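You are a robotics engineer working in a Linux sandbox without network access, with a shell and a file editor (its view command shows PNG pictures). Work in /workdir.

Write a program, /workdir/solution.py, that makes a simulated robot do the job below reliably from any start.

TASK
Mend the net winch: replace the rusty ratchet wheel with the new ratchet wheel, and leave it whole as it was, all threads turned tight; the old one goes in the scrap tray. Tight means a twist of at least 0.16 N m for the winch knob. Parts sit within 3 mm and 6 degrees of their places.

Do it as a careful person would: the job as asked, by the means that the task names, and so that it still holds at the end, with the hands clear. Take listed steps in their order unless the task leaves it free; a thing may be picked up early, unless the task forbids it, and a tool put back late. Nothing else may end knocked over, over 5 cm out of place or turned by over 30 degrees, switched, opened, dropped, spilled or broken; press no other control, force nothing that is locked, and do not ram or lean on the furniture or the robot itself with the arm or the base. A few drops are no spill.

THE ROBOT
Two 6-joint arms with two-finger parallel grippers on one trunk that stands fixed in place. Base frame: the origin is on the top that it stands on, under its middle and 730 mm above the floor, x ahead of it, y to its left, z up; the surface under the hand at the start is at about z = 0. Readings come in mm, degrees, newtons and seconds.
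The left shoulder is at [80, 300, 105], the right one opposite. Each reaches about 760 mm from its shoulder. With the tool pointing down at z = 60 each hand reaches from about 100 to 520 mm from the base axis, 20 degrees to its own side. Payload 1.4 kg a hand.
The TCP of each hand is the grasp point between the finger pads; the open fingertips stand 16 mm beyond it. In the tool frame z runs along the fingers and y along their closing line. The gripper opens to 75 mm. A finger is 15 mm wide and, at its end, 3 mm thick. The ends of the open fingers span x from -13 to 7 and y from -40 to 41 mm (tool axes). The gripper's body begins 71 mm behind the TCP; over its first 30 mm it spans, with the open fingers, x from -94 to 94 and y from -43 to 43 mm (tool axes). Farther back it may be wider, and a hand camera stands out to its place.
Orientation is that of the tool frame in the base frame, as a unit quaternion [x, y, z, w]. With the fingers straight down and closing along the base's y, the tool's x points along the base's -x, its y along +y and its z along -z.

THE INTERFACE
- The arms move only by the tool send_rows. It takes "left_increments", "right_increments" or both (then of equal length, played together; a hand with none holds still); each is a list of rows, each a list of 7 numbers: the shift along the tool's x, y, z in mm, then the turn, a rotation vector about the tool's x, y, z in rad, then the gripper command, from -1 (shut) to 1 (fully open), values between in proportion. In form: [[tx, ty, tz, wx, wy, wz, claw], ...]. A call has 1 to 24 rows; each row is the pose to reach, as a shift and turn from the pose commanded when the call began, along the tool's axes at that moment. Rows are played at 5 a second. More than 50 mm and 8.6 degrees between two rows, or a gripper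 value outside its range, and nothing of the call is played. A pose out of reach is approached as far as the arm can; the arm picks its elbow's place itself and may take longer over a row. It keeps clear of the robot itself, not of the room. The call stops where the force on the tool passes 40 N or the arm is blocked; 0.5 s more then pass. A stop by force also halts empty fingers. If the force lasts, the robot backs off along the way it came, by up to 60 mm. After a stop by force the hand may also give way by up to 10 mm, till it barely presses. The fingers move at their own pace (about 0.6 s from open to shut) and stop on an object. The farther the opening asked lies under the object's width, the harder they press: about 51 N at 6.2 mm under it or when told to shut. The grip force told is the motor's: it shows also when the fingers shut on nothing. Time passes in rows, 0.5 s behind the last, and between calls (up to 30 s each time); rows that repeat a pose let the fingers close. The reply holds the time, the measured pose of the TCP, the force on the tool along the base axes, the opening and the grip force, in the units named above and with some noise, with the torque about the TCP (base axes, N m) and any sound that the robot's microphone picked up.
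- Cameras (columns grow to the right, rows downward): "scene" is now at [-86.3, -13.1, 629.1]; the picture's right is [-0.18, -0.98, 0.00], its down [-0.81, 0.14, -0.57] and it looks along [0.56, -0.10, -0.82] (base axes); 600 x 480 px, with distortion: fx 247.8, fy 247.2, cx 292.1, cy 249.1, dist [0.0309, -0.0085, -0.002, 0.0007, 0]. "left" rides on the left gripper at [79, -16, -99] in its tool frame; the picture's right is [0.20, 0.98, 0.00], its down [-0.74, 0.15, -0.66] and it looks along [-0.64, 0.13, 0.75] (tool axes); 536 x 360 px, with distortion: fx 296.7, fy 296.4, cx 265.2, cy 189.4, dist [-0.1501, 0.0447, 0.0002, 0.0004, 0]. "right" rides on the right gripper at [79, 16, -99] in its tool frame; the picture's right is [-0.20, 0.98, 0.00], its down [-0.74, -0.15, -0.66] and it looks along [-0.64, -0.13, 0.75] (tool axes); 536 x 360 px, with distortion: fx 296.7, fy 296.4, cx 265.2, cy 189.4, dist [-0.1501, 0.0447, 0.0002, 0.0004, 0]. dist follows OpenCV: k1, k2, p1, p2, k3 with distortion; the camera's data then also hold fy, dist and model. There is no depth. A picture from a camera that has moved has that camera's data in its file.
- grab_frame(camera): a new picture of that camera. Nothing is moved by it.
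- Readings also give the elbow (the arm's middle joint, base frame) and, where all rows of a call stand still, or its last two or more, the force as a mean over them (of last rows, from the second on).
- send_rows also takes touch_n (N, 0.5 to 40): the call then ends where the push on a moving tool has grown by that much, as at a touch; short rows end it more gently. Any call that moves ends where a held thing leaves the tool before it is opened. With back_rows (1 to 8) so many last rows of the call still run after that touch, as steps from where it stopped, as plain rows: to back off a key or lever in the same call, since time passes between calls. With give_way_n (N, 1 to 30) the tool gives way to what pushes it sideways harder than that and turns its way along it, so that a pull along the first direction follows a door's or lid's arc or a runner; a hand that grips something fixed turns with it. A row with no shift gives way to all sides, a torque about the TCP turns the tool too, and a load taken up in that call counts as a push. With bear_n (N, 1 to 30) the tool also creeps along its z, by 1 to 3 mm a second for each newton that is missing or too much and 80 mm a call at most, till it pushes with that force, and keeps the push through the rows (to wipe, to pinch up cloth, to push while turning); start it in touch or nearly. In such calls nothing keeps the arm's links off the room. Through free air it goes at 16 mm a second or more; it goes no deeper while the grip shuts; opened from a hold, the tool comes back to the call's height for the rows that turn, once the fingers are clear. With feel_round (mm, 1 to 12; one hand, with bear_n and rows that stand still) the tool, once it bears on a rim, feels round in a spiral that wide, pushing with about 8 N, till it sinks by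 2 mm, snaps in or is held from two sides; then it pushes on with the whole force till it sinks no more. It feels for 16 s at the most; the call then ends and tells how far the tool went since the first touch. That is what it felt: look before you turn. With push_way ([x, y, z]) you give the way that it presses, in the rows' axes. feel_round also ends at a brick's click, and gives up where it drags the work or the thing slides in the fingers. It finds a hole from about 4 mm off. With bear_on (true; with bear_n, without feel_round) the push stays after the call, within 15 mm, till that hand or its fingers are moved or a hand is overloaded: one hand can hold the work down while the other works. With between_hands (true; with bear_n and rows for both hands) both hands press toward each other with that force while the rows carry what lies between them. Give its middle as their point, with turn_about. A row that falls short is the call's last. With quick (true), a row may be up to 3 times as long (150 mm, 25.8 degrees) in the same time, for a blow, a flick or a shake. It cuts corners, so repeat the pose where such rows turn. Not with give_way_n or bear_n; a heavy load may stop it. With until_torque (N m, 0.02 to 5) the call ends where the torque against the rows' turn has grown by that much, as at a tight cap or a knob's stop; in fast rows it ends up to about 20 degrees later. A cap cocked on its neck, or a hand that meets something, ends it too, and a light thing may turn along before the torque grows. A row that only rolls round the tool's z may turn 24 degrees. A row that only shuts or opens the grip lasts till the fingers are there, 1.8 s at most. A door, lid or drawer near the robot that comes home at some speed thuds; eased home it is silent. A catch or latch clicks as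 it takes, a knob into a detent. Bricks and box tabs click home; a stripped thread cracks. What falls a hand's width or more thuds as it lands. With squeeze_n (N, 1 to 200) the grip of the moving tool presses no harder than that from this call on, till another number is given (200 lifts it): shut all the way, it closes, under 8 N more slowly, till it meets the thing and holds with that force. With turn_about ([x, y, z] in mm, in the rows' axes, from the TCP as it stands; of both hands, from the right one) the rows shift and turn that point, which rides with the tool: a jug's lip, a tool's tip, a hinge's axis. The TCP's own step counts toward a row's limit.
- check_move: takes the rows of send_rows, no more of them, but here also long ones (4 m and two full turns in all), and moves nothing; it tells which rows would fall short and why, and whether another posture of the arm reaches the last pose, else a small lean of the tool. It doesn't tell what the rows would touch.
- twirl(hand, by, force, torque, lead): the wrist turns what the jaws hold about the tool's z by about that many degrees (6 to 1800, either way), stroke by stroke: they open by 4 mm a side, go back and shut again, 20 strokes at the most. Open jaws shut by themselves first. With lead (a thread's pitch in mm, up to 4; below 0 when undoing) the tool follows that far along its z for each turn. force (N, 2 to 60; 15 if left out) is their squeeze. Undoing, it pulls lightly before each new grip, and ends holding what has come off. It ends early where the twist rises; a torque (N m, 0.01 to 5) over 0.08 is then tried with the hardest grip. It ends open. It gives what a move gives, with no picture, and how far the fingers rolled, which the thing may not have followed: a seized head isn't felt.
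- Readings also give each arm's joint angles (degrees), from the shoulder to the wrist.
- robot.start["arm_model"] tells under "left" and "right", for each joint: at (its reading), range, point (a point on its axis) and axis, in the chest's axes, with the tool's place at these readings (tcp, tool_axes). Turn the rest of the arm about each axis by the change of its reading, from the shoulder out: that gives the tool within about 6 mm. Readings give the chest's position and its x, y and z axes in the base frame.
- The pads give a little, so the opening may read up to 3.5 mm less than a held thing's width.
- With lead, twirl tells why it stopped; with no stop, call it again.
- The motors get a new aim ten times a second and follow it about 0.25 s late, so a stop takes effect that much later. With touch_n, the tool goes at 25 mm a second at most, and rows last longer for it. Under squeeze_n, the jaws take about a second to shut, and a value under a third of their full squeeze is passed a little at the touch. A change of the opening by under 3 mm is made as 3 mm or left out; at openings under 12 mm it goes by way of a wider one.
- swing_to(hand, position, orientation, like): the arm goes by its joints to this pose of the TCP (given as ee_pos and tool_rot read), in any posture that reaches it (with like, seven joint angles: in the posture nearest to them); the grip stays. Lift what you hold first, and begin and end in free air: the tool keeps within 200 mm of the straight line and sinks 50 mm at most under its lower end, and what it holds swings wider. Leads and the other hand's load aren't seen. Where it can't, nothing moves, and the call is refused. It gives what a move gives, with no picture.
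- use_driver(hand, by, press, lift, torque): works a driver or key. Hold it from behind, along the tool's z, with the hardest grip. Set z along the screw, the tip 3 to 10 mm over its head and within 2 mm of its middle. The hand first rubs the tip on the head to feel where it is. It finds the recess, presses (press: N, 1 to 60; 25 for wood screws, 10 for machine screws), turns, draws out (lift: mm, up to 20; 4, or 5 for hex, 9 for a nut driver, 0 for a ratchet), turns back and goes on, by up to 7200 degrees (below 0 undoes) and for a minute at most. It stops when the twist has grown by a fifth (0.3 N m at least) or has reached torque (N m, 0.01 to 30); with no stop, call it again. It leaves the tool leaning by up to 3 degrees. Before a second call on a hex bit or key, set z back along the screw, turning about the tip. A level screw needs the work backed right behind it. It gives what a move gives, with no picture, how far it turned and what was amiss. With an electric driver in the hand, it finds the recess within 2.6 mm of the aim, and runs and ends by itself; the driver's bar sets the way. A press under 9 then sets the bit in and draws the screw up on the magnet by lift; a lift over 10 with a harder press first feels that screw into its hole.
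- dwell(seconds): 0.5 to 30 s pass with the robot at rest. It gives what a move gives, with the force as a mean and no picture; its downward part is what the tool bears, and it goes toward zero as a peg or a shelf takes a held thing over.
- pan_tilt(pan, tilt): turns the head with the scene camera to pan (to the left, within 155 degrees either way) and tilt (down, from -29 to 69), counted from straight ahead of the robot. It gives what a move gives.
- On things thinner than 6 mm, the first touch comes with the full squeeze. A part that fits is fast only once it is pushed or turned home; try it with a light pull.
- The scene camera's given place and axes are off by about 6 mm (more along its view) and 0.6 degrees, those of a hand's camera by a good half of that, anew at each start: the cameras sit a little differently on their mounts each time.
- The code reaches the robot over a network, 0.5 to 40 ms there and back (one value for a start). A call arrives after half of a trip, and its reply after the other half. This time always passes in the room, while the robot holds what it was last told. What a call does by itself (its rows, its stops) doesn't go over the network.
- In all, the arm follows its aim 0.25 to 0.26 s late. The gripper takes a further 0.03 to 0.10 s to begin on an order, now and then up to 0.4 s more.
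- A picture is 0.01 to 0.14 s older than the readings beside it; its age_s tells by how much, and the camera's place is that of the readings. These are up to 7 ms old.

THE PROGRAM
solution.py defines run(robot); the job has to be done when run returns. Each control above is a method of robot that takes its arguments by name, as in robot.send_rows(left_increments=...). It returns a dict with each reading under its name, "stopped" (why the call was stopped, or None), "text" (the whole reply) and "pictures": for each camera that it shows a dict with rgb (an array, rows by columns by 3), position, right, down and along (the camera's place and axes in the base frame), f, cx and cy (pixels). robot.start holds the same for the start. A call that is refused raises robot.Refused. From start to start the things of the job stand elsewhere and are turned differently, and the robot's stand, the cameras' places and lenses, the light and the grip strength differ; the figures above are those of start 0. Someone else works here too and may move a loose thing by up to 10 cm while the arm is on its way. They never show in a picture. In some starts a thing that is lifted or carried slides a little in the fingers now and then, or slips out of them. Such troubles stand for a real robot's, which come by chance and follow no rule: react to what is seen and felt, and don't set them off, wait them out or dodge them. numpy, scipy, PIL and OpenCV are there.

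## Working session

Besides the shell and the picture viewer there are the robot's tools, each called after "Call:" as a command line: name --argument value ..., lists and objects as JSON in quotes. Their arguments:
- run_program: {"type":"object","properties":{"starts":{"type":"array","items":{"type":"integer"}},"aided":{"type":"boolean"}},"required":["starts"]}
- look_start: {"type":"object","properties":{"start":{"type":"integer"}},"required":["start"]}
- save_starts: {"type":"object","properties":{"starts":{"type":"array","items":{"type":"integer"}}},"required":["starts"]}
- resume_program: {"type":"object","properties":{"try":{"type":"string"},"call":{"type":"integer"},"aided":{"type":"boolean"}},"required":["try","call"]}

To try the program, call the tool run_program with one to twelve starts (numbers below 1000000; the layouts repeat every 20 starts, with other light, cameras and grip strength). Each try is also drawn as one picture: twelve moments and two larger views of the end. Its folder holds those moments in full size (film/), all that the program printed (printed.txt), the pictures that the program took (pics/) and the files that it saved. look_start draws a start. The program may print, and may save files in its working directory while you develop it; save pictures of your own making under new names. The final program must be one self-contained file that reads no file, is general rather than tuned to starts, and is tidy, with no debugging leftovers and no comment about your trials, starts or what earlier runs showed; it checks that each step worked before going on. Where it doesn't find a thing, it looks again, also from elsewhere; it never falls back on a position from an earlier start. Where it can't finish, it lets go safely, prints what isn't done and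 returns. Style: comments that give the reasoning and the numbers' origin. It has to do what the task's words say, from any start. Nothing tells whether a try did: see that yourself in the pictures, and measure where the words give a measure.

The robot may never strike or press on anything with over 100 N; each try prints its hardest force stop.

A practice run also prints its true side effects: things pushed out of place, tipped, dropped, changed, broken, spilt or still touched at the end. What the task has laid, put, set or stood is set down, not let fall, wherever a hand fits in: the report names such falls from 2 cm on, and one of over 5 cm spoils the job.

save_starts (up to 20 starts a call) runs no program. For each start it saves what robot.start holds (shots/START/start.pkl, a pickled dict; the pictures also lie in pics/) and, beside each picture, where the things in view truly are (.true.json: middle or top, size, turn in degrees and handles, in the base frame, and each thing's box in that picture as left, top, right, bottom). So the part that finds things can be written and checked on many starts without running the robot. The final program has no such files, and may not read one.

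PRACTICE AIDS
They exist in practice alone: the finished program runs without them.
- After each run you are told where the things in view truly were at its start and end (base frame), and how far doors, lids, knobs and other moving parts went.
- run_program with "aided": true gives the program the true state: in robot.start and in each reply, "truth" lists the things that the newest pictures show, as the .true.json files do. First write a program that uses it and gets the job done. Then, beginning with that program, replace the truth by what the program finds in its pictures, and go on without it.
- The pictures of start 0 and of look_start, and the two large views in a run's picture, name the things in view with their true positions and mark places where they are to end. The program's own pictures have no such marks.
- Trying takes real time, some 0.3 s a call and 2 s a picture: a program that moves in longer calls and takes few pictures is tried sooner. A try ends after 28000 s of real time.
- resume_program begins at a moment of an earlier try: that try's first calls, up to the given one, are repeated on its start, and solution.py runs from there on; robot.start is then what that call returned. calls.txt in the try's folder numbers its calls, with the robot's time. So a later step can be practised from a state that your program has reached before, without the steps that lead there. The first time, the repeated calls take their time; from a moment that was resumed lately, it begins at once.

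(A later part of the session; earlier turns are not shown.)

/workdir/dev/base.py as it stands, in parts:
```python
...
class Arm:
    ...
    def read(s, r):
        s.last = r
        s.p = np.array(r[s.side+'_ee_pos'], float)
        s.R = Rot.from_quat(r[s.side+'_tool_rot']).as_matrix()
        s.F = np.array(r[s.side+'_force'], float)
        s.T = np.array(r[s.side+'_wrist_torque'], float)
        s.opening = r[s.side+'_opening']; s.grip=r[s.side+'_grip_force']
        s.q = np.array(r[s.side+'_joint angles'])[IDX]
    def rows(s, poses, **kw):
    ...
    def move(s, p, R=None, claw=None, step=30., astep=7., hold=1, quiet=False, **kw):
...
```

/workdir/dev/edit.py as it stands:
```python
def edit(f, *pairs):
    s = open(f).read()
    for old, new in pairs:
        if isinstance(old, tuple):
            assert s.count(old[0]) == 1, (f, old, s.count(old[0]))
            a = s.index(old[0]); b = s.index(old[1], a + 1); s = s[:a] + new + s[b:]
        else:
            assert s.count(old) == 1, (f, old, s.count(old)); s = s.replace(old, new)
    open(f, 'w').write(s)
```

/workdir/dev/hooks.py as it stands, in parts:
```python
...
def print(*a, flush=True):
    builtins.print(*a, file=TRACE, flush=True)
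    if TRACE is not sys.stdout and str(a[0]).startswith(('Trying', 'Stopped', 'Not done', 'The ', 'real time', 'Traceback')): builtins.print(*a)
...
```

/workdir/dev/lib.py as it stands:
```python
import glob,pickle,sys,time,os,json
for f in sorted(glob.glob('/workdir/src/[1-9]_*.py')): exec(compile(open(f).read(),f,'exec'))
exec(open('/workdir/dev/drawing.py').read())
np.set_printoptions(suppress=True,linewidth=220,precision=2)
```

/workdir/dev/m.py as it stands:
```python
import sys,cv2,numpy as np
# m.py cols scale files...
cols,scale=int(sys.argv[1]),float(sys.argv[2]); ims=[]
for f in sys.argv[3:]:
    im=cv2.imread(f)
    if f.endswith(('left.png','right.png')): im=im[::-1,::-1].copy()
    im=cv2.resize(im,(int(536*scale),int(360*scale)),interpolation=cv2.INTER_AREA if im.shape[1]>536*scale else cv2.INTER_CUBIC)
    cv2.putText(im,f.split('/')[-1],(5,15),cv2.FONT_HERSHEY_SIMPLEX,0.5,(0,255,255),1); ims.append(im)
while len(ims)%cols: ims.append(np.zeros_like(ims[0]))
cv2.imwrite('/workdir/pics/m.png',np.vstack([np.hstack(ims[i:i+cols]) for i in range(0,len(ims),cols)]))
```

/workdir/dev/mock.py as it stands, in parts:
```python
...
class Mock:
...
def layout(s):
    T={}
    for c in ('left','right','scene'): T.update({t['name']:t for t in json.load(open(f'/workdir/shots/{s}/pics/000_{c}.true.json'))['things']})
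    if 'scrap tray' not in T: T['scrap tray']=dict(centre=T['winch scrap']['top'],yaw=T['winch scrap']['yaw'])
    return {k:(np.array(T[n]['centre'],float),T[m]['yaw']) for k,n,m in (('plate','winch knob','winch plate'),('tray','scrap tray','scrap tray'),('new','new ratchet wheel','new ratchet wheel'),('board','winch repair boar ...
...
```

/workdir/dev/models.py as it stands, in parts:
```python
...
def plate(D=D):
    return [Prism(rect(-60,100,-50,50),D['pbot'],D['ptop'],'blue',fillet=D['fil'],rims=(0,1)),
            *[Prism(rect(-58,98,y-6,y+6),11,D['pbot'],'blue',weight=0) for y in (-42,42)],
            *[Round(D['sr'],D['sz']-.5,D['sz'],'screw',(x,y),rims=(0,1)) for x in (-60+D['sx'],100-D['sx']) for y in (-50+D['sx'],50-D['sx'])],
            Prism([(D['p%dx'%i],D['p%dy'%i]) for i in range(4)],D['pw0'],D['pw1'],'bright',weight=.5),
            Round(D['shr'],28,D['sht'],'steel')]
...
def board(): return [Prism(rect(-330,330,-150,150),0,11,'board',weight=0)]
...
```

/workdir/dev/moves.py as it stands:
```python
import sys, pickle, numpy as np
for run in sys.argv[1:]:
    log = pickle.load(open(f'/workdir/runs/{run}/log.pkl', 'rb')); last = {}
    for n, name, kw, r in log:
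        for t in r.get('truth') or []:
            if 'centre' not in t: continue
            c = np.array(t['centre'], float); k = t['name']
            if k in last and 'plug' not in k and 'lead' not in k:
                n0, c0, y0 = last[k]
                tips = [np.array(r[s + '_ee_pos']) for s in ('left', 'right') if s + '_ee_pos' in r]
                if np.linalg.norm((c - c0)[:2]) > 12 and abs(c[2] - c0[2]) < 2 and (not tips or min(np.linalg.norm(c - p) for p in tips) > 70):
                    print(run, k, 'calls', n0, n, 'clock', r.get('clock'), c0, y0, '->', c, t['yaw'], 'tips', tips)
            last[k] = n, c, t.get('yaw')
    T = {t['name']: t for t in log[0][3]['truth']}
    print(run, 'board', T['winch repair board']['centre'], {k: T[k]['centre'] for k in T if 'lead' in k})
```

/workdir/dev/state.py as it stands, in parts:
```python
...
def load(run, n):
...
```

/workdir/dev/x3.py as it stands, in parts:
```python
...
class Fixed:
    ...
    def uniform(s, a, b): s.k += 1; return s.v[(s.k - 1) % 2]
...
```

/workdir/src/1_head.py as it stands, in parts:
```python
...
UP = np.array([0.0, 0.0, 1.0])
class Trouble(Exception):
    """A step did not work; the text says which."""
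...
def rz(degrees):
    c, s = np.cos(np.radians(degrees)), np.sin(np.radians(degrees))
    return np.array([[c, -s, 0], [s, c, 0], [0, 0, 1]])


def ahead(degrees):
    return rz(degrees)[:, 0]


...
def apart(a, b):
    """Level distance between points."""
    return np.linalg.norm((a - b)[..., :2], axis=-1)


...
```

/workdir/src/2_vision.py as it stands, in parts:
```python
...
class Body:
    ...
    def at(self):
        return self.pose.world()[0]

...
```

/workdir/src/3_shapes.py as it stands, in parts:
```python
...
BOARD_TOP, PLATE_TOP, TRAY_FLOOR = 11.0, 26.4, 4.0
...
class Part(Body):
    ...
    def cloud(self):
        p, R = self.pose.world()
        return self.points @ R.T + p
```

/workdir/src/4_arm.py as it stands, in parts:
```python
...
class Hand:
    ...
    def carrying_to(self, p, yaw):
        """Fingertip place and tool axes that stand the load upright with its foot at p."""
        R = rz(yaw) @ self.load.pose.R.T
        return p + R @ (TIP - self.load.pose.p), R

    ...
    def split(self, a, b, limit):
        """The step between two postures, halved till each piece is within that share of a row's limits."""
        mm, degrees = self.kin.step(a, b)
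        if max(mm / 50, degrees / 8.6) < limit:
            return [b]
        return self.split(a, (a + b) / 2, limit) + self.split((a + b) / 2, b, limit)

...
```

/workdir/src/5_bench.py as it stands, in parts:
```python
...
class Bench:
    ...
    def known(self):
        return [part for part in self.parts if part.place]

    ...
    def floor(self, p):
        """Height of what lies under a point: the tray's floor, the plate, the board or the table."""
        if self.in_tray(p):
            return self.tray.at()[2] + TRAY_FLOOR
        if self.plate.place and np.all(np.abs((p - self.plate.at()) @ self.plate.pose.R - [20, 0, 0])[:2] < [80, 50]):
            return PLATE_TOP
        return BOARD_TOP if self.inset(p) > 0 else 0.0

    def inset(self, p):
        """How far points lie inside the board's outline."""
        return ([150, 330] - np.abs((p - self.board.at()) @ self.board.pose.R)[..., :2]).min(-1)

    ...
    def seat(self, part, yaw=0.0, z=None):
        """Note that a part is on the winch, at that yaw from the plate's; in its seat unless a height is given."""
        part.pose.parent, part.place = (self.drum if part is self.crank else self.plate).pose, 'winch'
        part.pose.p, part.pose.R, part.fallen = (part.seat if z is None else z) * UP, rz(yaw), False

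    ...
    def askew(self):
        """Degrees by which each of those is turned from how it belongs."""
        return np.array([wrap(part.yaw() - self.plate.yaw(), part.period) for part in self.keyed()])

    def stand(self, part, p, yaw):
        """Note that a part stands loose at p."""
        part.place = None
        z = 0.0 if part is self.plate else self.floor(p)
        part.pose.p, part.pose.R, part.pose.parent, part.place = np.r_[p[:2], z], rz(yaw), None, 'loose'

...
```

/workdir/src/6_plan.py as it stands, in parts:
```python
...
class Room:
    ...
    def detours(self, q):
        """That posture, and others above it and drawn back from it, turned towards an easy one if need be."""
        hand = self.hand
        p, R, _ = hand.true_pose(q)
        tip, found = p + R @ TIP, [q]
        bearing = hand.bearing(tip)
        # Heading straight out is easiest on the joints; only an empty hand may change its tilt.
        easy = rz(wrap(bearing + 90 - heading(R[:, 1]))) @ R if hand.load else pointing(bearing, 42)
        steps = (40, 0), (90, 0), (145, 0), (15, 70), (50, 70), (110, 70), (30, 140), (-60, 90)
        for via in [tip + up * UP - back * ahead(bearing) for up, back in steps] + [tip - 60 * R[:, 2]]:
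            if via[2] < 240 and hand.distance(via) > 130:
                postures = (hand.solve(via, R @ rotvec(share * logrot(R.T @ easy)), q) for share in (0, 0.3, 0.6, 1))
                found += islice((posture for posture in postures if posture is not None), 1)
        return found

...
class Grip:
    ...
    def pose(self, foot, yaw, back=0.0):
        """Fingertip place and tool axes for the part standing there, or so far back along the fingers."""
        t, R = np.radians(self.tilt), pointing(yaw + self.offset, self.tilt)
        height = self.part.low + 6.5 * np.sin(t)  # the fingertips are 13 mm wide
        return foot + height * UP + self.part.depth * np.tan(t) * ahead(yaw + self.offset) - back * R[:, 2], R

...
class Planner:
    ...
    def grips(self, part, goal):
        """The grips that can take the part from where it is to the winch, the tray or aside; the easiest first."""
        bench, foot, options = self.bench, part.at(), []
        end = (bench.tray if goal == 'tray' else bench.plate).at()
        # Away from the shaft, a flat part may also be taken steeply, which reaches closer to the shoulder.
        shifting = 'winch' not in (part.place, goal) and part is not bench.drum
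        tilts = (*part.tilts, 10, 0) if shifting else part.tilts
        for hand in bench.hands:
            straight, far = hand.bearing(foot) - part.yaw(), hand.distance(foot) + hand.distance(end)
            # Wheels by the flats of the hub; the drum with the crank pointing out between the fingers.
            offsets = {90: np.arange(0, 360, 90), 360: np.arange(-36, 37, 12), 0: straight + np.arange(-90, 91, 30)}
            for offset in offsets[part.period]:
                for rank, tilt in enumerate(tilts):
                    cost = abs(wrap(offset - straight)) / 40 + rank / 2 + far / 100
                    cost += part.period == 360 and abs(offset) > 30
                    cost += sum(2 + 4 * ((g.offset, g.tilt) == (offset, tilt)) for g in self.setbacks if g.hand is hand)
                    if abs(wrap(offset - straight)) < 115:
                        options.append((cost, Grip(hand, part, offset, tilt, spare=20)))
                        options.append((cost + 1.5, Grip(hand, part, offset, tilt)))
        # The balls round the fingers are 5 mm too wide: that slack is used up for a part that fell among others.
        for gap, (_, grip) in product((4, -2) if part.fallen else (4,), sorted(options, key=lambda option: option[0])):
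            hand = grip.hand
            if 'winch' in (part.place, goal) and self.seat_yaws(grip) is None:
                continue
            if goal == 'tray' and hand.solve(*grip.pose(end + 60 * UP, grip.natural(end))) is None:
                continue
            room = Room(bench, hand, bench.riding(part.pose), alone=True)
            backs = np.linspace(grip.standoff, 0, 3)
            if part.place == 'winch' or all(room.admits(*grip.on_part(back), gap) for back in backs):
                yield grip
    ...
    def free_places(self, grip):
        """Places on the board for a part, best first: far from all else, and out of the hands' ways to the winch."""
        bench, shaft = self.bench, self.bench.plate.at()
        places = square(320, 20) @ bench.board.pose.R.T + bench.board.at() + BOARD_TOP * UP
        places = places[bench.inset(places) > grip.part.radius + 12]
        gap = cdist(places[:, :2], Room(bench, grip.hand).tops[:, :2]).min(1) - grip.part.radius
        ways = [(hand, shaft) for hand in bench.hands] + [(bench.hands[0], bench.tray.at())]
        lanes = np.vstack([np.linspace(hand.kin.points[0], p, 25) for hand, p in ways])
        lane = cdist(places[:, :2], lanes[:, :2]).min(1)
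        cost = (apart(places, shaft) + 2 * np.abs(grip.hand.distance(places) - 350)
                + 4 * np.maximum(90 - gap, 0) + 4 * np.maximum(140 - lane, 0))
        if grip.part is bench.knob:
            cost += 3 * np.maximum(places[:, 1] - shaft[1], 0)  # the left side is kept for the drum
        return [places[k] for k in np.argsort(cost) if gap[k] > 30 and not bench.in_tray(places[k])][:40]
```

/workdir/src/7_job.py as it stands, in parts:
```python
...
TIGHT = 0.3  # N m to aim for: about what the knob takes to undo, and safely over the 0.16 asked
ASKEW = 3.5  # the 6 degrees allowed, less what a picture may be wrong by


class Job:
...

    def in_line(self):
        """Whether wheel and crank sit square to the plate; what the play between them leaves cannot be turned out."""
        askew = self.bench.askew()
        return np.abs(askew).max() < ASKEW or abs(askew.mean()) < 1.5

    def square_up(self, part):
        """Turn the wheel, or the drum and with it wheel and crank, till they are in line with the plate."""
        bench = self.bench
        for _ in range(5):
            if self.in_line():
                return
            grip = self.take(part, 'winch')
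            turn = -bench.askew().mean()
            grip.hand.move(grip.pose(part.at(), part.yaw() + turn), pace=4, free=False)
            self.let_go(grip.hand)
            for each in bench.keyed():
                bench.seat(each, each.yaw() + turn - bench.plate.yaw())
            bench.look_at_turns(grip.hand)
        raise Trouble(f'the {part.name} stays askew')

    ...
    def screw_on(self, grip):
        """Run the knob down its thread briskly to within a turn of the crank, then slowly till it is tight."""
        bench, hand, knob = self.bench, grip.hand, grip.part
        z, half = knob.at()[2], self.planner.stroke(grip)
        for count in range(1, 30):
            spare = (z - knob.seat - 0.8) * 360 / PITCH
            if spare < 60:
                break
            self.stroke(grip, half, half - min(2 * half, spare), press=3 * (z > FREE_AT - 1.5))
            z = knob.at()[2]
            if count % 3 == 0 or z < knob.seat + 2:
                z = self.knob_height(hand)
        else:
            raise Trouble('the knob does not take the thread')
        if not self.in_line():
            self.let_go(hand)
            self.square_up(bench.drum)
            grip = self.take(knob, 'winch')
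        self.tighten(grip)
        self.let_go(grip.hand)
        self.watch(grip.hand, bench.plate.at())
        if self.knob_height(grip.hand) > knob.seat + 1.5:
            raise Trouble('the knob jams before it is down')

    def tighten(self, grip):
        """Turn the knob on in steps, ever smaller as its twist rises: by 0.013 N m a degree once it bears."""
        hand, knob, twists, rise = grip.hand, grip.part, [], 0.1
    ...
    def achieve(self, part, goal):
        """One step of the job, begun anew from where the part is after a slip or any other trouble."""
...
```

```bash
cd /workdir && python - <<'EOF'
import pickle, glob, os, numpy as np
log = pickle.load(open('runs/022_start42/log.pkl', 'rb')); last=None
for n, name, kw, r in log:
    T = {t['name']: t for t in r.get('truth') or []}
    if n > 140 and 'winch crank' in T and 'winch knob' in T:
        v = [T.get(k, {}).get('yaw') for k in ('winch plate', 'new ratchet wheel', 'strap drum', 'winch crank')]
        if v != last: print(n, name, v, T['winch knob']['centre'])
        last = v
EOF
grep -n "tighten\|screw_on" runs/022_start42/trace.txt | cut -c1-100; python dev/moves.py $(ls runs | grep "^0\(18\|2[0-4]\)") 2>&1 | grep -v " board " | sed 's/tips.*//' | cut -c1-170
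```

```text
141 send_rows [-83.0, -172.0, -83.0, -83.0] [219.0, 42.0, 18.0]
200 send_rows [-83.0, -172.0, -83.0, -84.0] [337.0, 56.0, 126.0]
202 send_rows [-83.0, -173.0, -84.0, -84.0] [335.0, 56.0, 126.0]
203 send_rows [-83.0, -173.0, -85.0, -85.0] [337.0, 57.0, 125.0]
207 send_rows [-83.0, -174.0, -86.0, -86.0] [337.0, 57.0, 123.0]
385:CHECKPOINT 189_screw_on call 189
386:[189 267s]     screw_on Grip(left knob off 43 tilt 12)
457:CHECKPOINT 212_tighten call 212
458:[212 348s]      tighten Grip(left knob off 43 tilt 12)
459:[213 351s]       . tighten l tip (352.9 63.7 127.2) aim-q (-0.3 0.7 1.0 0.5 0.9 0.8) F (-1 -1 4)
460:[214 352s]       . tighten l tip (352.2 62.3 127.4) aim-q (0.2 -1.1 1.2 -1.2 0.9 -0.7) F (4 -4 4
461:[215 353s]       . tighten l tip (351.8 61.8 127.4) aim-q (0.3 -1.2 1.2 -1.4 -0.5 -1.1) F (4 -3 
462:[216 354s]       . tighten l tip (351.8 61.8 127.3) aim-q (0.3 -1.1 1.2 -1.3 -0.4 -0.9) F (6 -6 
463:[217 355s]       . tighten l tip (351.8 61.8 127.4) aim-q (0.3 -1.0 1.0 -1.2 -0.5 -1.6) F (4 -4 
464:[218 356s]       . tighten l tip (351.7 61.5 127.2) aim-q (0.4 0.7 1.1 -1.3 -0.6 -2.1) F (2 -2 6
465:[219 357s]       . tighten l tip (351.7 61.6 127.2) aim-q (0.4 0.7 1.1 -1.4 -0.5 -1.9) F (2 -1 5
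466:[220 358s]       . tighten l tip (351.6 61.5 127.2) aim-q (0.4 0.5 1.3 -1.6 -0.6 -2.1) F (3 -1 6
467:[221 359s]       . tighten l tip (351.8 61.7 127.6) aim-q (0.4 -1.0 1.0 -1.2 -0.5 -2.2) F (5 -3 
468:[222 360s]       . tighten l tip (351.6 61.4 127.2) aim-q (0.4 0.8 0.9 -1.2 -0.7 -2.6) F (3 -2 6
469:[223 361s]       . tighten l tip (351.7 61.4 127.2) aim-q (0.4 0.8 1.0 -1.3 -0.7 -2.7) F (3 -1 6
470:[224 362s]       . tighten l tip (351.8 61.5 127.2) aim-q (0.4 0.8 1.0 -1.2 -0.8 -2.7) F (2 -2 5
471:[225 363s]       . tighten l tip (351.8 61.4 127.1) aim-q (0.4 0.7 1.0 -1.2 -0.7 -2.6) F (1 -1 3
472:[226 364s]       . tighten l tip (351.7 61.3 127.1) aim-q (0.5 0.6 1.2 -1.4 -1.1 -4.6) F (-1 -1 
018_start11 winch knob calls 213 214 clock 234.1 [218. -10.  18.] 140.0 -> [215. -74.  18.] 141.0 
Traceback (most recent call last):
  File "/workdir/dev/moves.py", line 14, in <module>
    T = {t['name']: t for t in log[0][3]['truth']}
                               ~~~~~~~~~^^^^^^^^^
KeyError: 'truth'
```

```bash
cd /workdir && sed -i '$d' dev/moves.py && sed -i '$d' dev/moves.py && python dev/moves.py $(for d in runs/0{18,19,20,21,22,23,24}_*; do [ -f $d/log.pkl ] && basename $d; done) 2>&1 | sed 's/tips.*//' | cut -c1-170; python dev/m.py 3 1.0 $(ls runs/027_start109/pics/*.png | tail -11 | head -6)
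```

```text
018_start11 winch knob calls 213 214 clock 234.1 [218. -10.  18.] 140.0 -> [215. -74.  18.] 141.0 
022_start48 winch knob calls 162 163 clock 245.4 [ 396. -215.   18.] -90.0 -> [ 380. -290.   18.] -92.0 
```

View /workdir/pics/m.png

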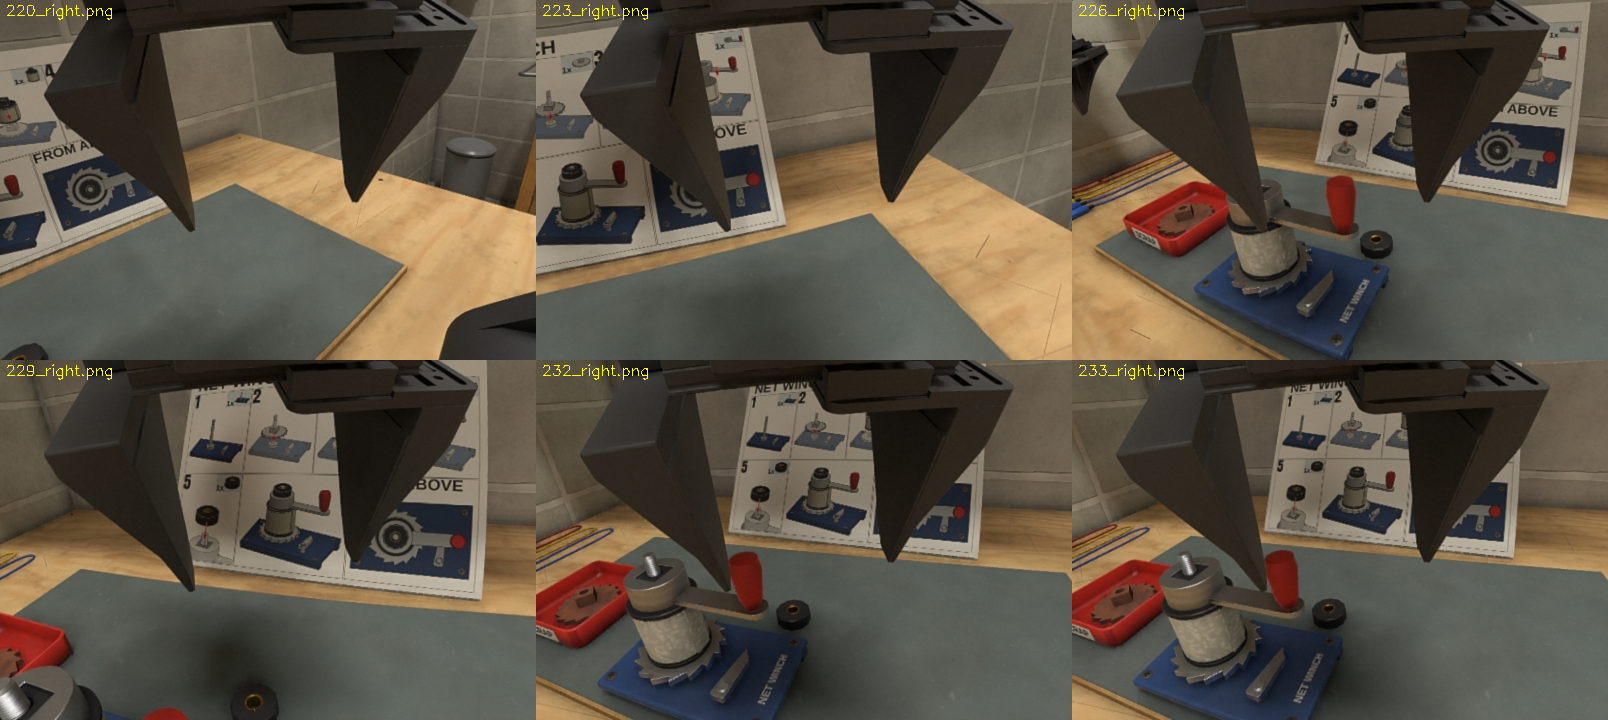

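```bash
cd /workdir && cat > dev/knobmap.py <<'EOF'
# map of the places from which the knob (or another part) can be taken: W straight to the winch, a only to shift it, # not at all
exec(open('/workdir/dev/mock.py').read().split("if __name__")[0])
which = sys.argv[1]
for s in map(int, sys.argv[2:]):
    st = pickle.load(open(f'/workdir/shots/{s}/start.pkl', 'rb')); rb = Mock(st); job = rb.job = Job(rb); B = job.bench; L = layout(s)
    B.board.pose.p, B.board.pose.R = L['board'][0] * [1, 1, 0], rz(L['board'][1] + 90)
    for k in ('plate', 'tray'): B.stand(getattr(B, k), *L[k])
    part = getattr(B, which)
    for p in dict(knob=(B.new, B.drum, B.crank), new=(), drum=(B.new,))[which]: B.seat(p)
    rest = np.vstack([b.cloud() for b in B.known()]); shaft = B.plate.at(); bad = n = 0; rows = []
    for dx in range(175, -151, -25):
        row = ''
        for dy in range(200, -226, -25):
            p = shaft + [dx, dy, 0]; part.place = None
            if B.floor(p) != BOARD_TOP or cdist([p[:2]], rest[:, :2]).min() < part.radius + 5: row += '  ' if B.inset(p) < 0 else '. '; continue
            B.stand(part, p, 0); n += 1
            c = 'a' if next(job.planner.grips(part, 'aside'), None) else '#'; bad += c == '#'
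            row += c + ' '
        rows.append(row)
    print(s, 'shaft', shaft, L['plate'][1], bad, 'of', n)
    if not os.environ.get('Q'): print('\n'.join(r for r in rows if r.strip()))
EOF
(python dev/knobmap.py knob 9 4 > /tmp/a.txt & python dev/knobmap.py knob 8 2 > /tmp/b.txt; wait; cat /tmp/a.txt /tmp/b.txt); python - <<'EOF'
import pickle
st=pickle.load(open('/workdir/shots/0/start.pkl','rb')); print(st['arm_model']['right']['range'])
EOF
```

```text
9 shaft [250. -69.   0.] -89.0 4 of 116
a a a a a a a a a a a a a a a a a a 
a a a a a a a a a a a a a a a a a a 
a a a a a a a a a a a a a a a a a a 
. . . . a a a a a a a a a a a a a a 
. . . . a a a a # # # # a a a a a a 
. . . . a . . . . . . . . a a a a a 
. . . . a . . . . . . . . a a a a a 
. . . . a . . . . . . . . a a a a a 
. . . . a . . . . . . . . a a a a a 
a a a a a . . . . . . . . a a a a a 
4 shaft [306.  75.   0.] -47.0 4 of 138
        a a a # # # a a a a a a a a 
a a a a a a a a a # a a a a a a a a 
a a a a a a a a a a a a a a a a a a 
a a a a a a a a a . . a a a a a a a 
a a a a a a a . . . . . a a a a a a 
. . . . a a . . . . . . . a a a a a 
. . . . . . . . . . . . . . a a a a 
. . . . . . . . . . . . . a a a a a 
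. . . . . . . . . . . . a a a a a a 
. . . . . a . . . . . a a a a a a a 
. . . . . a a . . a a a a a a a a a 
. . . . a a a a a a a a a a a a a a 
a a a a                             
8 shaft [377. -11.   0.] -133.0 7 of 123
a a a a a a # # a # # # a a a a a a 
a a a a a a # . . # a a a a a a a a 
a a a a a a . . . . . a a a a a a a 
a a a a a . . . . . . . a a a a a a 
a a a a a . . . . . . . . a a a a a 
. . . . . . . . . . . . . . a a a a 
. . . . . a . . . . . . . a a a a a 
. . . . . a a . . . . . a a a a a a 
. . . . . a a a a . . a a a a a a a 
. . . . . a a a a a a a a a a a a a 
. . . . . a a a a a a a a a a a a a 
2 shaft [339.  56.   0.] -83.0 8 of 143
a a a a a a a a # # # a a a a a a a 
a a a a a a a a a # # a a a a a a a 
a a a a a a # # # . . . . a a a a a 
a a a a a . . . . . . . . a a a a a 
. . . a a . . . . . . . . a a a a a 
. . . . a . . . . . . . . a a a a a 
. . . . a . . . . . . . . . a a a a 
. . . . a . . . . . . . . a a a a a 
. . . . a a . . a a a a a a a a a a 
. . . . a a a a a a a a a a a a a a 
. . . a a a a a a a a a a a a a a a 
a a a a a a a a a a a a a a a a a a 
[[-148.0, 173.0], [-88.0, 118.0], [0.0, 0.0], [2.0, 175.0], [-88.0, 88.0], [2.0, 178.0], [-118.0, 118.0]]
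```

```bash
cd /workdir && cat > /tmp/e.py <<'EOF'
exec(open('dev/edit.py').read())
edit('src/6_plan.py',
("self.part.low + 6.5 * np.sin(t) ", "self.part.low + 6.5 * abs(np.sin(t)) "),
("""        # Away from the shaft, a flat part may also be taken steeply, which reaches closer to the shoulder.
""", """        # Only to shift it, a flat part may be taken more steeply: close to the shoulder, or behind the winch.
"""),
("(*part.tilts, 10, 0) if", "(*part.tilts, 10, 0, -12, -24) if"),
("""        # The balls round the fingers are 5 mm too wide: that slack is used up for a part that fell among others.
        for gap, (_, grip) in product((4, -2) if part.fallen else (4,), sorted""",
"""        # The balls round the hand are some 5 mm too big: in the last resort that slack is used.
        for gap, (_, grip) in product((4, -2) if goal != 'winch' else (4,), sorted"""),
("sorted(options, key=lambda option: option[0])):\n            hand = grip.hand", "sorted(options, key=lambda o: o[0])):\n            hand = grip.hand"))
EOF
python /tmp/e.py; (python dev/knobmap.py knob 9 4 > /tmp/a.txt & python dev/knobmap.py knob 8 2 > /tmp/b.txt; wait; cat /tmp/a.txt /tmp/b.txt | grep "#\|shaft"); (Q=1 python dev/knobmap.py knob 0 1 3 5 6 7 10 11 > /tmp/a.txt & Q=1 python dev/knobmap.py knob 12 13 14 15 16 17 18 19 > /tmp/b.txt; wait; cat /tmp/a.txt /tmp/b.txt)
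```

```text
9 shaft [250. -69.   0.] -89.0 0 of 116
4 shaft [306.  75.   0.] -47.0 0 of 138
8 shaft [377. -11.   0.] -133.0 3 of 123
a a a a a a a a a # # a a a a a a a 
a a a a a a a . . # a a a a a a a a 
2 shaft [339.  56.   0.] -83.0 5 of 143
a a a a a a a a a # # a a a a a a a 
a a a a a a a a a # # a a a a a a a 
a a a a a a a a # . . . . a a a a a 
0 shaft [290. -46.   0.] -100.0 0 of 136
1 shaft [ 285. -116.    0.] -104.0 2 of 156
3 shaft [321.  52.   0.] -76.0 1 of 135
5 shaft [283.   3.   0.] -37.0 0 of 132
6 shaft [353.   4.   0.] -51.0 6 of 151
7 shaft [278.  49.   0.] -83.0 0 of 139
10 shaft [288.  22.   0.] -103.0 0 of 144
11 shaft [327.   9.   0.] -98.0 0 of 148
12 shaft [226.  -8.   0.] -101.0 0 of 122
13 shaft [338.  72.   0.] -62.0 1 of 142
14 shaft [ 298. -127.    0.] -55.0 2 of 143
15 shaft [ 322. -133.    0.] -94.0 5 of 154
16 shaft [291.  -5.   0.] -99.0 0 of 131
17 shaft [327.  75.   0.] -92.0 1 of 143
18 shaft [385.  37.   0.] -144.0 1 of 122
19 shaft [381. -23.   0.] -137.0 2 of 129
```

```bash
cd /workdir && cat > dev/mc_near.py <<'EOF'
# whole step for a part that someone has put in an awkward place
exec(open('/workdir/dev/mock.py').read().split("if __name__")[0])
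import io, contextlib
which = sys.argv[1]; rng = np.random.default_rng(0); N = OK = 0
for s in map(int, sys.argv[2:]):
    st = pickle.load(open(f'/workdir/shots/{s}/start.pkl', 'rb')); L = layout(s)
    for trial in range(5):
        rb = Mock(st); job = rb.job = Job(rb); B = job.bench; part = rb.part = getattr(B, which)
        B.board.pose.p, B.board.pose.R = L['board'][0] * [1, 1, 0], rz(L['board'][1] + 90)
        for k in ('plate', 'tray'): B.stand(getattr(B, k), *L[k])
        for p in dict(knob=(B.new, B.drum, B.crank), new=(), drum=(B.new,))[which]: B.seat(p)
        rest = np.vstack([b.cloud() for b in B.known()]); shaft = B.plate.at()
        for _ in range(150):
            p = shaft + rng.uniform(60, 200) * ahead(rng.uniform(0, 360)); part.place = None
            if B.floor(p) != BOARD_TOP or cdist([p[:2]], rest[:, :2]).min() < part.radius + 8: continue
            B.stand(part, p, rng.uniform(0, 90))
            if next(job.planner.grips(part, 'winch'), None) is None: break
        else: continue
        def look(*hands, seek=None):
            for h in hands: h.looks += 1
            return set(B.known())
        B.look = B.look_at_turns = look; B.on_shaft = lambda hand, part: part.place == 'winch'
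        def low(hand, p, yaw): hand.move(hand.carrying_to(p, yaw), pace=7, free=False); return p[2]
        job.lower = low; job.screw_on = lambda g: True; out = io.StringIO(); N += 1; t0 = time.time()
        try:
            with contextlib.redirect_stdout(out): job.achieve(part, 'winch')
            OK += 1; res = 'ok'
        except Trouble as e: res = 'FAIL %s' % e
        if res != 'ok' or out.getvalue() or rb.worst[0] < -3: print(s, (p - shaft).round(), p.round(), res, rb.worst, out.getvalue().count('\n'), out.getvalue()[:70].strip(), '%.0fs' % (time.time() - t0), flush=True)
print(which, OK, 'of', N)
EOF
(python dev/mc_near.py knob {0..9} > /tmp/a.txt 2>&1 & python dev/mc_near.py knob {10..19} > /tmp/b.txt 2>&1; wait; cat /tmp/a.txt /tmp/b.txt)
```

```text
2 [82. -2.  0.] [421.  54.   0.] FAIL no hand can take the knob where it is (39.9, 2, 'left', 'knob', 'watche>watch>travel>travel>follow>') 7 Trying again: no hand can take the knob where it is
Trying again: no h 16s
2 [ 96. -46.   0.] [435.  10.   0.] FAIL no hand can take the knob where it is (41.6, 2, 'left', 'knob', 'watche>watch>travel>travel>follow>') 7 Trying again: no hand can take the knob where it is
Trying again: no h 15s
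2 [78.  2.  0.] [417.  58.   0.] FAIL no hand can take the knob where it is (25.7, 2, 'left', 'knob', 'watche>watch>travel>travel>follow>') 7 Trying again: no hand can take the knob where it is
Trying again: no h 16s
3 [ 87. -17.   0.] [408.  35.   0.] FAIL there is no room to set the knob down (-11.1, 21, 'left', 'knob', 'achiev>free_h>sink>move>follow>') 7 Trying again: there is no room to set the knob down
Trying again: ther 46s
3 [162. -40.   0.] [483.  12.   0.] ok (-10.2, 10, 'left', 'knob', 'achiev>free_h>sink>move>follow>') 1 Trying again: there is no room to set the knob down 10s
3 [74. 16.  0.] [395.  68.   0.] FAIL no hand can take the knob where it is (36.8, 2, 'left', 'knob', 'watche>watch>travel>travel>follow>') 7 Trying again: no hand can take the knob where it is
Trying again: no h 15s
3 [74. 16.  0.] [395.  68.   0.] FAIL no hand can take the knob where it is (36.8, 2, 'left', 'knob', 'watche>watch>travel>travel>follow>') 7 Trying again: no hand can take the knob where it is
Trying again: no h 15s
4 [106. -93.   0.] [412. -18.   0.] ok (-8.0, 7, 'right', 'knob', 'achiev>carry>carry>move>follow>') 0  2s
6 [103.  28.   0.] [456.  32.   0.] FAIL no hand can take the knob where it is (39.5, 2, 'left', 'knob', 'watche>watch>travel>travel>follow>') 7 Trying again: no hand can take the knob where it is
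Trying again: no h 16s
6 [81. 27.  0.] [434.  31.   0.] FAIL no hand can take the knob where it is (41.4, 2, 'left', 'knob', 'watche>watch>travel>travel>follow>') 7 Trying again: no hand can take the knob where it is
Trying again: no h 17s
8 [108. -36.   0.] [485. -47.   0.] FAIL no hand can take the knob where it is (40.3, 2, 'right', 'knob', 'watche>watch>travel>travel>follow>') 7 Trying again: no hand can take the knob where it is
Trying again: no h 17s
9 [ -55. -131.    0.] [ 195. -200.    0.] FAIL there is no room to set the knob down (-11.0, 10, 'right', 'knob', 'achiev>free_h>sink>move>follow>') 7 Trying again: there is no room to set the knob down
Trying again: ther 26s
knob 37 of 47
10 [ 71. -31.   0.] [359.  -9.   0.] FAIL no hand can take the knob where it is (41.8, 2, 'right', 'knob', 'watche>watch>travel>travel>follow>') 7 Trying again: no hand can take the knob where it is
Trying again: no h 14s
11 [ 78. -15.   0.] [405.  -6.   0.] FAIL no hand can take the knob where it is (26.0, 2, 'right', 'knob', 'watche>watch>travel>travel>follow>') 7 Trying again: no hand can take the knob where it is
Trying again: no h 15s
14 [104. -15.   0.] [ 402. -142.    0.] FAIL no hand can take the knob where it is (25.8, 2, 'right', 'knob', 'watche>watch>travel>travel>follow>') 7 Trying again: no hand can take the knob where it is
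Trying again: no h 17s
14 [96.  0.  0.] [ 394. -127.    0.] FAIL no hand can take the knob where it is (28.5, 2, 'right', 'knob', 'watche>watch>travel>travel>follow>') 7 Trying again: no hand can take the knob where it is
Trying again: no h 18s
15 [ 92. -39.   0.] [ 414. -172.    0.] FAIL no hand can take the knob where it is (27.3, 2, 'right', 'knob', 'watche>watch>travel>travel>follow>') 7 Trying again: no hand can take the knob where it is
Trying again: no h 17s
17 [105.  -2.   0.] [432.  73.   0.] FAIL no hand can take the knob where it is (7.2, 9, 'left', 'knob', 'carry>set_do>low>move>follow>') 7 Trying again: no hand can take the knob where it is
Trying again: no h 49s
17 [ 92. -32.   0.] [419.  43.   0.] FAIL there is no room to set the knob down (-11.0, 10, 'left', 'knob', 'achiev>free_h>sink>move>follow>') 7 Trying again: there is no room to set the knob down
Trying again: ther 53s
18 [ 52. -92.   0.] [437. -55.   0.] ok (5.7, 5, 'right', 'knob', 'carry>carry>take>move>follow>') 1 Trying again: the left hand has no free way to [387.  35. 155.] 4s
18 [  74. -108.    0.] [459. -71.   0.] ok (6.8, 14, 'left', 'knob', 'take>approa>reach_>travel>follow>') 1 Trying again: the left hand has no free way to [387.  35. 155.] 4s
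18 [  18. -105.    0.] [403. -68.   0.] ok (6.8, 14, 'left', 'knob', 'take>approa>reach_>travel>follow>') 1 Trying again: the left hand has no free way to [387.  35. 155.] 5s
19 [ 90. -28.   0.] [471. -51.   0.] FAIL no hand can take the knob where it is (36.6, 2, 'right', 'knob', 'watche>watch>travel>travel>follow>') 7 Trying again: no hand can take the knob where it is
Trying again: no h 17s
19 [101. -33.   0.] [482. -56.   0.] FAIL no hand can take the knob where it is (37.7, 2, 'right', 'knob', 'watche>watch>travel>travel>follow>') 7 Trying again: no hand can take the knob where it is
Trying again: no h 17s
19 [ 97. -39.   0.] [478. -62.   0.] FAIL no hand can take the knob where it is (41.4, 2, 'right', 'knob', 'watche>watch>travel>travel>follow>') 7 Trying again: no hand can take the knob where it is
Trying again: no h 17s
knob 36 of 46
```

```bash
cd /workdir && cat > /tmp/e.py <<'EOF'
exec(open('dev/edit.py').read())
edit('src/6_plan.py',
("0: straight + np.arange(-90, 91, 30)}", "0: straight + np.arange(-105, 106, 15)}"),
('''"""That posture, and others above it and drawn back from it, turned towards an easy one if need be."""''',
 '''"""That posture, and others above, behind and beside it, turned towards an easy one if need be."""'''),
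("""        for via in [tip + up * UP - back * ahead(bearing) for up, back in steps] + [tip - 60 * R[:, 2]]:
""", """        vias = [tip + up * UP - back * ahead(bearing) for up, back in steps] + [tip - 60 * R[:, 2]]
        for via in vias + [tip + 10 * UP + 130 * ahead(bearing + side) for side in (-90, 90)]:
"""))
EOF
python /tmp/e.py; (python dev/mc_near.py knob {0..9} > /tmp/a.txt 2>&1 & python dev/mc_near.py knob {10..19} > /tmp/b.txt 2>&1; wait; cat /tmp/a.txt /tmp/b.txt | grep -v "^Trying" | cut -c1-170)
```

```text
Still running in the background as job /tmp/bash_jobs.1000/8a99fae4118f (pid 3812).
```

```bash
cat /tmp/bash_jobs.1000/8a99fae4118f/stdout
```

```text
2 [140. -42.   0.] [479.  14.   0.] ok (-11.0, 54, 'left', 'knob', 'achiev>free_h>sink>move>follow>') 7 Trying again: there is no room to set the knob down
2 [ 99. -42.   0.] [438.  14.   0.] FAIL there is no room to set the knob down (-11.0, 10, 'left', 'knob', 'achiev>free_h>sink>move>follow>') 7 Trying again: there is no 
6 [107.  28.   0.] [460.  32.   0.] FAIL no hand can take the knob where it is (39.2, 2, 'left', 'knob', 'watche>watch>travel>travel>follow>') 7 Trying again: no hand can
6 [105.  20.   0.] [458.  24.   0.] FAIL no hand can take the knob where it is (35.4, 2, 'left', 'knob', 'watche>watch>travel>travel>follow>') 7 Trying again: no hand can
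7 [ 87. -71.   0.] [365. -22.   0.] ok (-10.5, 10, 'left', 'knob', 'achiev>free_h>sink>move>follow>') 1 Trying again: there is no room to set the knob down 10s
8 [110. -32.   0.] [487. -43.   0.] FAIL no hand can take the knob where it is (38.5, 2, 'right', 'knob', 'watche>watch>travel>travel>follow>') 7 Trying again: no hand ca
8 [71. 55.  0.] [448.  44.   0.] FAIL there is no room to set the knob down (-11.6, 32, 'left', 'knob', 'achiev>free_h>sink>move>follow>') 7 Trying again: there is no roo
knob 38 of 43
13 [140. -18.   0.] [478.  54.   0.] FAIL there is no room to set the knob down (-10.5, 43, 'left', 'knob', 'achiev>free_h>sink>move>follow>') 7 Trying again: there is no
13 [144. -64.   0.] [482.   8.   0.] ok (-10.6, 10, 'left', 'knob', 'achiev>free_h>sink>move>follow>') 1 Trying again: there is no room to set the knob down 16s
15 [ 89. -43.   0.] [ 411. -176.    0.] FAIL no hand can take the knob where it is (24.7, 2, 'right', 'knob', 'watche>watch>travel>travel>follow>') 7 Trying again: no han
15 [113. -37.   0.] [ 435. -170.    0.] FAIL no hand can take the knob where it is (29.5, 2, 'right', 'knob', 'watche>watch>travel>travel>follow>') 7 Trying again: no han
15 [106. -40.   0.] [ 428. -173.    0.] FAIL no hand can take the knob where it is (29.9, 2, 'right', 'knob', 'watche>watch>travel>travel>follow>') 7 Trying again: no han
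18 [94. 17.  0.] [479.  54.   0.] FAIL no hand can take the knob where it is (26.9, 2, 'left', 'knob', 'watche>watch>travel>travel>follow>') 7 Trying again: no hand can t
18 [ -2. -96.   0.] [383. -59.   0.] ok (4.7, 5, 'right', 'knob', 'carry>carry>take>move>follow>') 1 Trying again: the left hand has no free way to [387.  35. 155.] 5s
18 [ 52. -87.   0.] [437. -50.   0.] ok (6.8, 14, 'left', 'knob', 'take>approa>reach_>travel>follow>') 1 Trying again: the left hand has no free way to [387.  35. 155.] 5
19 [ 77. -46.   0.] [458. -69.   0.] FAIL no hand can take the knob where it is (27.4, 2, 'right', 'knob', 'watche>watch>travel>travel>follow>') 7 Trying again: no hand c
knob 35 of 41
```

```bash
cd /workdir && cat > /tmp/e.py <<'EOF'
exec(open('dev/edit.py').read())
edit('src/6_plan.py',
("cost = (apart(places, shaft) + 2 *", "cost = (apart(places, grip.part.at()) + 2 *"),
("""        if grip.part is bench.knob:
            cost += 3 * np.maximum(places[:, 1] - shaft[1], 0)  # the left side is kept for the drum
""", """        if grip.part is bench.knob:
            cost += 4 * np.maximum(150 - apart(places, shaft + [100, -15, 0]), 0)  # behind the winch no hand fits in
            if bench.old.place == 'winch':
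                cost += 3 * np.maximum(places[:, 1] - shaft[1], 0)  # the left side is kept for the drum
"""))
edit('src/7_job.py',
("ASKEW = 3.5  # the 6 degrees allowed, less what a picture may be wrong by\n",
 "ASKEW = 2.0  # the 6 degrees allowed, less 3 for the play of a square in its socket and 1 for a picture's error\n"),
(("    def in_line(self):", "    def square_up"), '''    def in_line(self):
        """Whether wheel and crank, and so the round drum between them, sit square to the plate."""
        return abs(self.bench.askew().mean()) < ASKEW

'''),
("""            raise Trouble('the knob jams before it is down')
""", """            raise Trouble('the knob jams before it is down')
        if np.abs(bench.askew()).max() > 5.5:
            raise Trouble('the crank has turned with the knob')
"""))
EOF
python /tmp/e.py; (python dev/mock.py {0..9} > /tmp/a.txt 2>&1 & python dev/mock.py {10..19} > /tmp/b.txt 2>&1; wait; cat /tmp/a.txt /tmp/b.txt | paste - - | sed "s/'[a-z_]*>[a-z_>]*'//" | cut -c1-250)
```

```text
0 None ok 304s 137 calls 48 pics cpu 4 (8.9, 46, 'left', 'drum', ) 	     | knob>a R t12 [ 399 -219] 100s | drum>a L t36 [432 162] 19s | rust>t L t27  17s eyes136 | new >w R t27  32s eyes124 | drum>w L t36  32s eyes104 | knob>w R t12  103s
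1 None ok 300s 134 calls 47 pics cpu 4 (9.0, 34, 'right', 'knob', ) 	     | knob>a R t12 [ 408 -285] 98s | drum>a L t36 [388  35] 18s | rust>t L t27  16s eyes138 | new >w R t27  32s eyes119 | drum>w L t36  33s eyes101 | knob>w R t12  100s
2 None ok 280s 116 calls 48 pics cpu 4 (8.9, 45, 'left', 'rusty wheel', ) 	     | knob>a L t12 [217  39] 91s | drum>a L t36 [437 199] 14s | rust>t L t27  17s eyes68 | new >w R t27  33s eyes131 | drum>w L t36  33s eyes93 | knob>w L t12  91s
3 None ok 287s 116 calls 48 pics cpu 4 (8.8, 25, 'left', 'knob', ) 	     | knob>a L t12 [216  -4] 92s | drum>a L t36 [441 149] 15s | rust>t L t27  16s eyes58 | new >w R t27  34s eyes125 | drum>w L t36  33s eyes97 | knob>w L t12  94s
4 None ok 294s 135 calls 48 pics cpu 4 (7.2, 44, 'left', 'drum', ) 	     | knob>a L t12 [ 336 -109] 99s | drum>a L t36 [432 153] 14s | rust>t L t27  15s eyes85 | new >w R t27  33s eyes124 | drum>w L t36  33s eyes99 | knob>w L t12  98s
5 None ok 285s 116 calls 48 pics cpu 4 (8.9, 26, 'left', 'knob', ) 	     | knob>a L t12 [452 123] 92s | drum>a L t36 [373  82] 14s | rust>t L t27  15s eyes126 | new >w R t27  34s eyes123 | drum>w L t36  33s eyes107 | knob>w L t12  93s
6 None ok 289s 123 calls 51 pics cpu 4 (7.3, 38, 'left', 'drum', ) 	     | knob>a L t18 [218   1] 99s | drum>a L t36 [438 141] 14s | rust>t L t27  15s eyes84 | new >w R t27  31s eyes117 | drum>w L t36  32s eyes91 | knob>w L t18  95s
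7 None ok 299s 135 calls 48 pics cpu 4 (9.0, 35, 'left', 'knob', ) 	     | knob>a L t12 [446 168] 100s | drum>a L t36 [418  50] 15s | rust>t L t27  17s eyes126 | new >w R t27  34s eyes117 | drum>w L t36  34s eyes107 | knob>w L t12  98s
8 None ok 299s 125 calls 51 pics cpu 5 (8.8, 40, 'left', 'drum', ) 	     | knob>a R t24 [ 398 -215] 99s | drum>a L t36 [438 145] 20s | rust>t L t27  15s eyes91 | new >w R t27  30s eyes129 | drum>w L t36  32s eyes87 | knob>w R t24  101s
9 None ok 300s 134 calls 47 pics cpu 4 (4.4, 81, 'left', 'drum', ) 	     | knob>a R t12 [ 398 -225] 98s | drum>a L t36 [418 -45] 18s | rust>t L t27  16s eyes134 | new >w R t27  31s eyes116 | drum>w L t36  34s eyes113 | knob>w R t12  100s
10 None ok 297s 135 calls 48 pics cpu 4 (4.6, 81, 'left', 'drum', ) 	     | knob>a L t12 [448 140] 100s | drum>a L t36 [426 240] 15s | rust>t L t27  16s eyes128 | new >w R t27  33s eyes134 | drum>w L t36  33s eyes105 | knob>w L t12  98s
11 None ok 289s 120 calls 50 pics cpu 4 (7.9, 28, 'left', 'knob', ) 	     | knob>a L t18 [217  26] 96s | drum>a L t36 [445 131] 14s | rust>t L t27  16s eyes130 | new >w R t27  34s eyes123 | drum>w L t36  32s eyes97 | knob>w L t18  95s
12 None ok 307s 137 calls 48 pics cpu 4 (9.0, 35, 'right', 'knob', ) 	     | knob>a R t12 [ 387 -170] 100s | drum>a L t36 [387  50] 19s | rust>t L t27  17s eyes121 | new >w R t27  32s eyes117 | drum>w L t36  33s eyes122 | knob>w R t12  103s
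13 None ok 293s 135 calls 48 pics cpu 4 (8.7, 55, 'left', 'rusty wheel', ) 	     | knob>a L t12 [216  -3] 99s | drum>a L t36 [439 173] 14s | rust>t L t27  16s eyes67 | new >w R t27  33s eyes91 | drum>w L t36  32s eyes93 | knob>w L t12  97s
14 None ok 290s 130 calls 46 pics cpu 4 (8.8, 43, 'right', 'drum', ) 	     | knob>a R t12 [ 411 -309] 98s | drum>a R t36 [ 425 -449] 16s | rust>t R t27  16s eyes96 | new >w R t27  29s eyes70 | drum>w R t36  32s eyes97 | knob>w R t12  96s
15 None ok 296s 134 calls 47 pics cpu 4 (9.0, 34, 'right', 'knob', ) 	     | knob>a R t12 [ 402 -345] 98s | drum>a L t36 [389  35] 18s | rust>t L t33  16s eyes55 | new >w R t27  31s eyes123 | drum>w L t36  30s eyes91 | knob>w R t12  100s
16 None ok 289s 118 calls 48 pics cpu 4 (8.9, 36, 'left', 'drum', ) 	     | knob>a R t12 [ 405 -179] 92s | drum>a L t36 [441 140] 19s | rust>t L t27  15s eyes134 | new >w R t27  30s eyes127 | drum>w L t36  32s eyes105 | knob>w R t12  97s
17 None ok 291s 135 calls 48 pics cpu 4 (8.9, 44, 'left', 'drum', ) 	     | knob>a L t12 [208  54] 99s | drum>a L t36 [436 202] 14s | rust>t L t27  15s eyes128 | new >w R t27  31s eyes123 | drum>w L t36  33s eyes95 | knob>w L t12  97s
18 None ok 293s 123 calls 51 pics cpu 4 (8.6, 49, 'left', 'rusty wheel', ) 	     | knob>a L t18 [210  28] 99s | drum>a L t36 [441 193] 16s | rust>t L t27  15s eyes75 | new >w R t27  31s eyes118 | drum>w L t30  33s eyes85 | knob>w L t18  96s
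19 None ok 298s 125 calls 51 pics cpu 4 (6.2, 76, 'left', 'drum', ) 	     | knob>a R t18 [ 398 -223] 99s | drum>a L t36 [438 137] 20s | rust>t L t27  15s eyes88 | new >w R t27  30s eyes130 | drum>w L t30  31s eyes86 | knob>w R t18  100s
```

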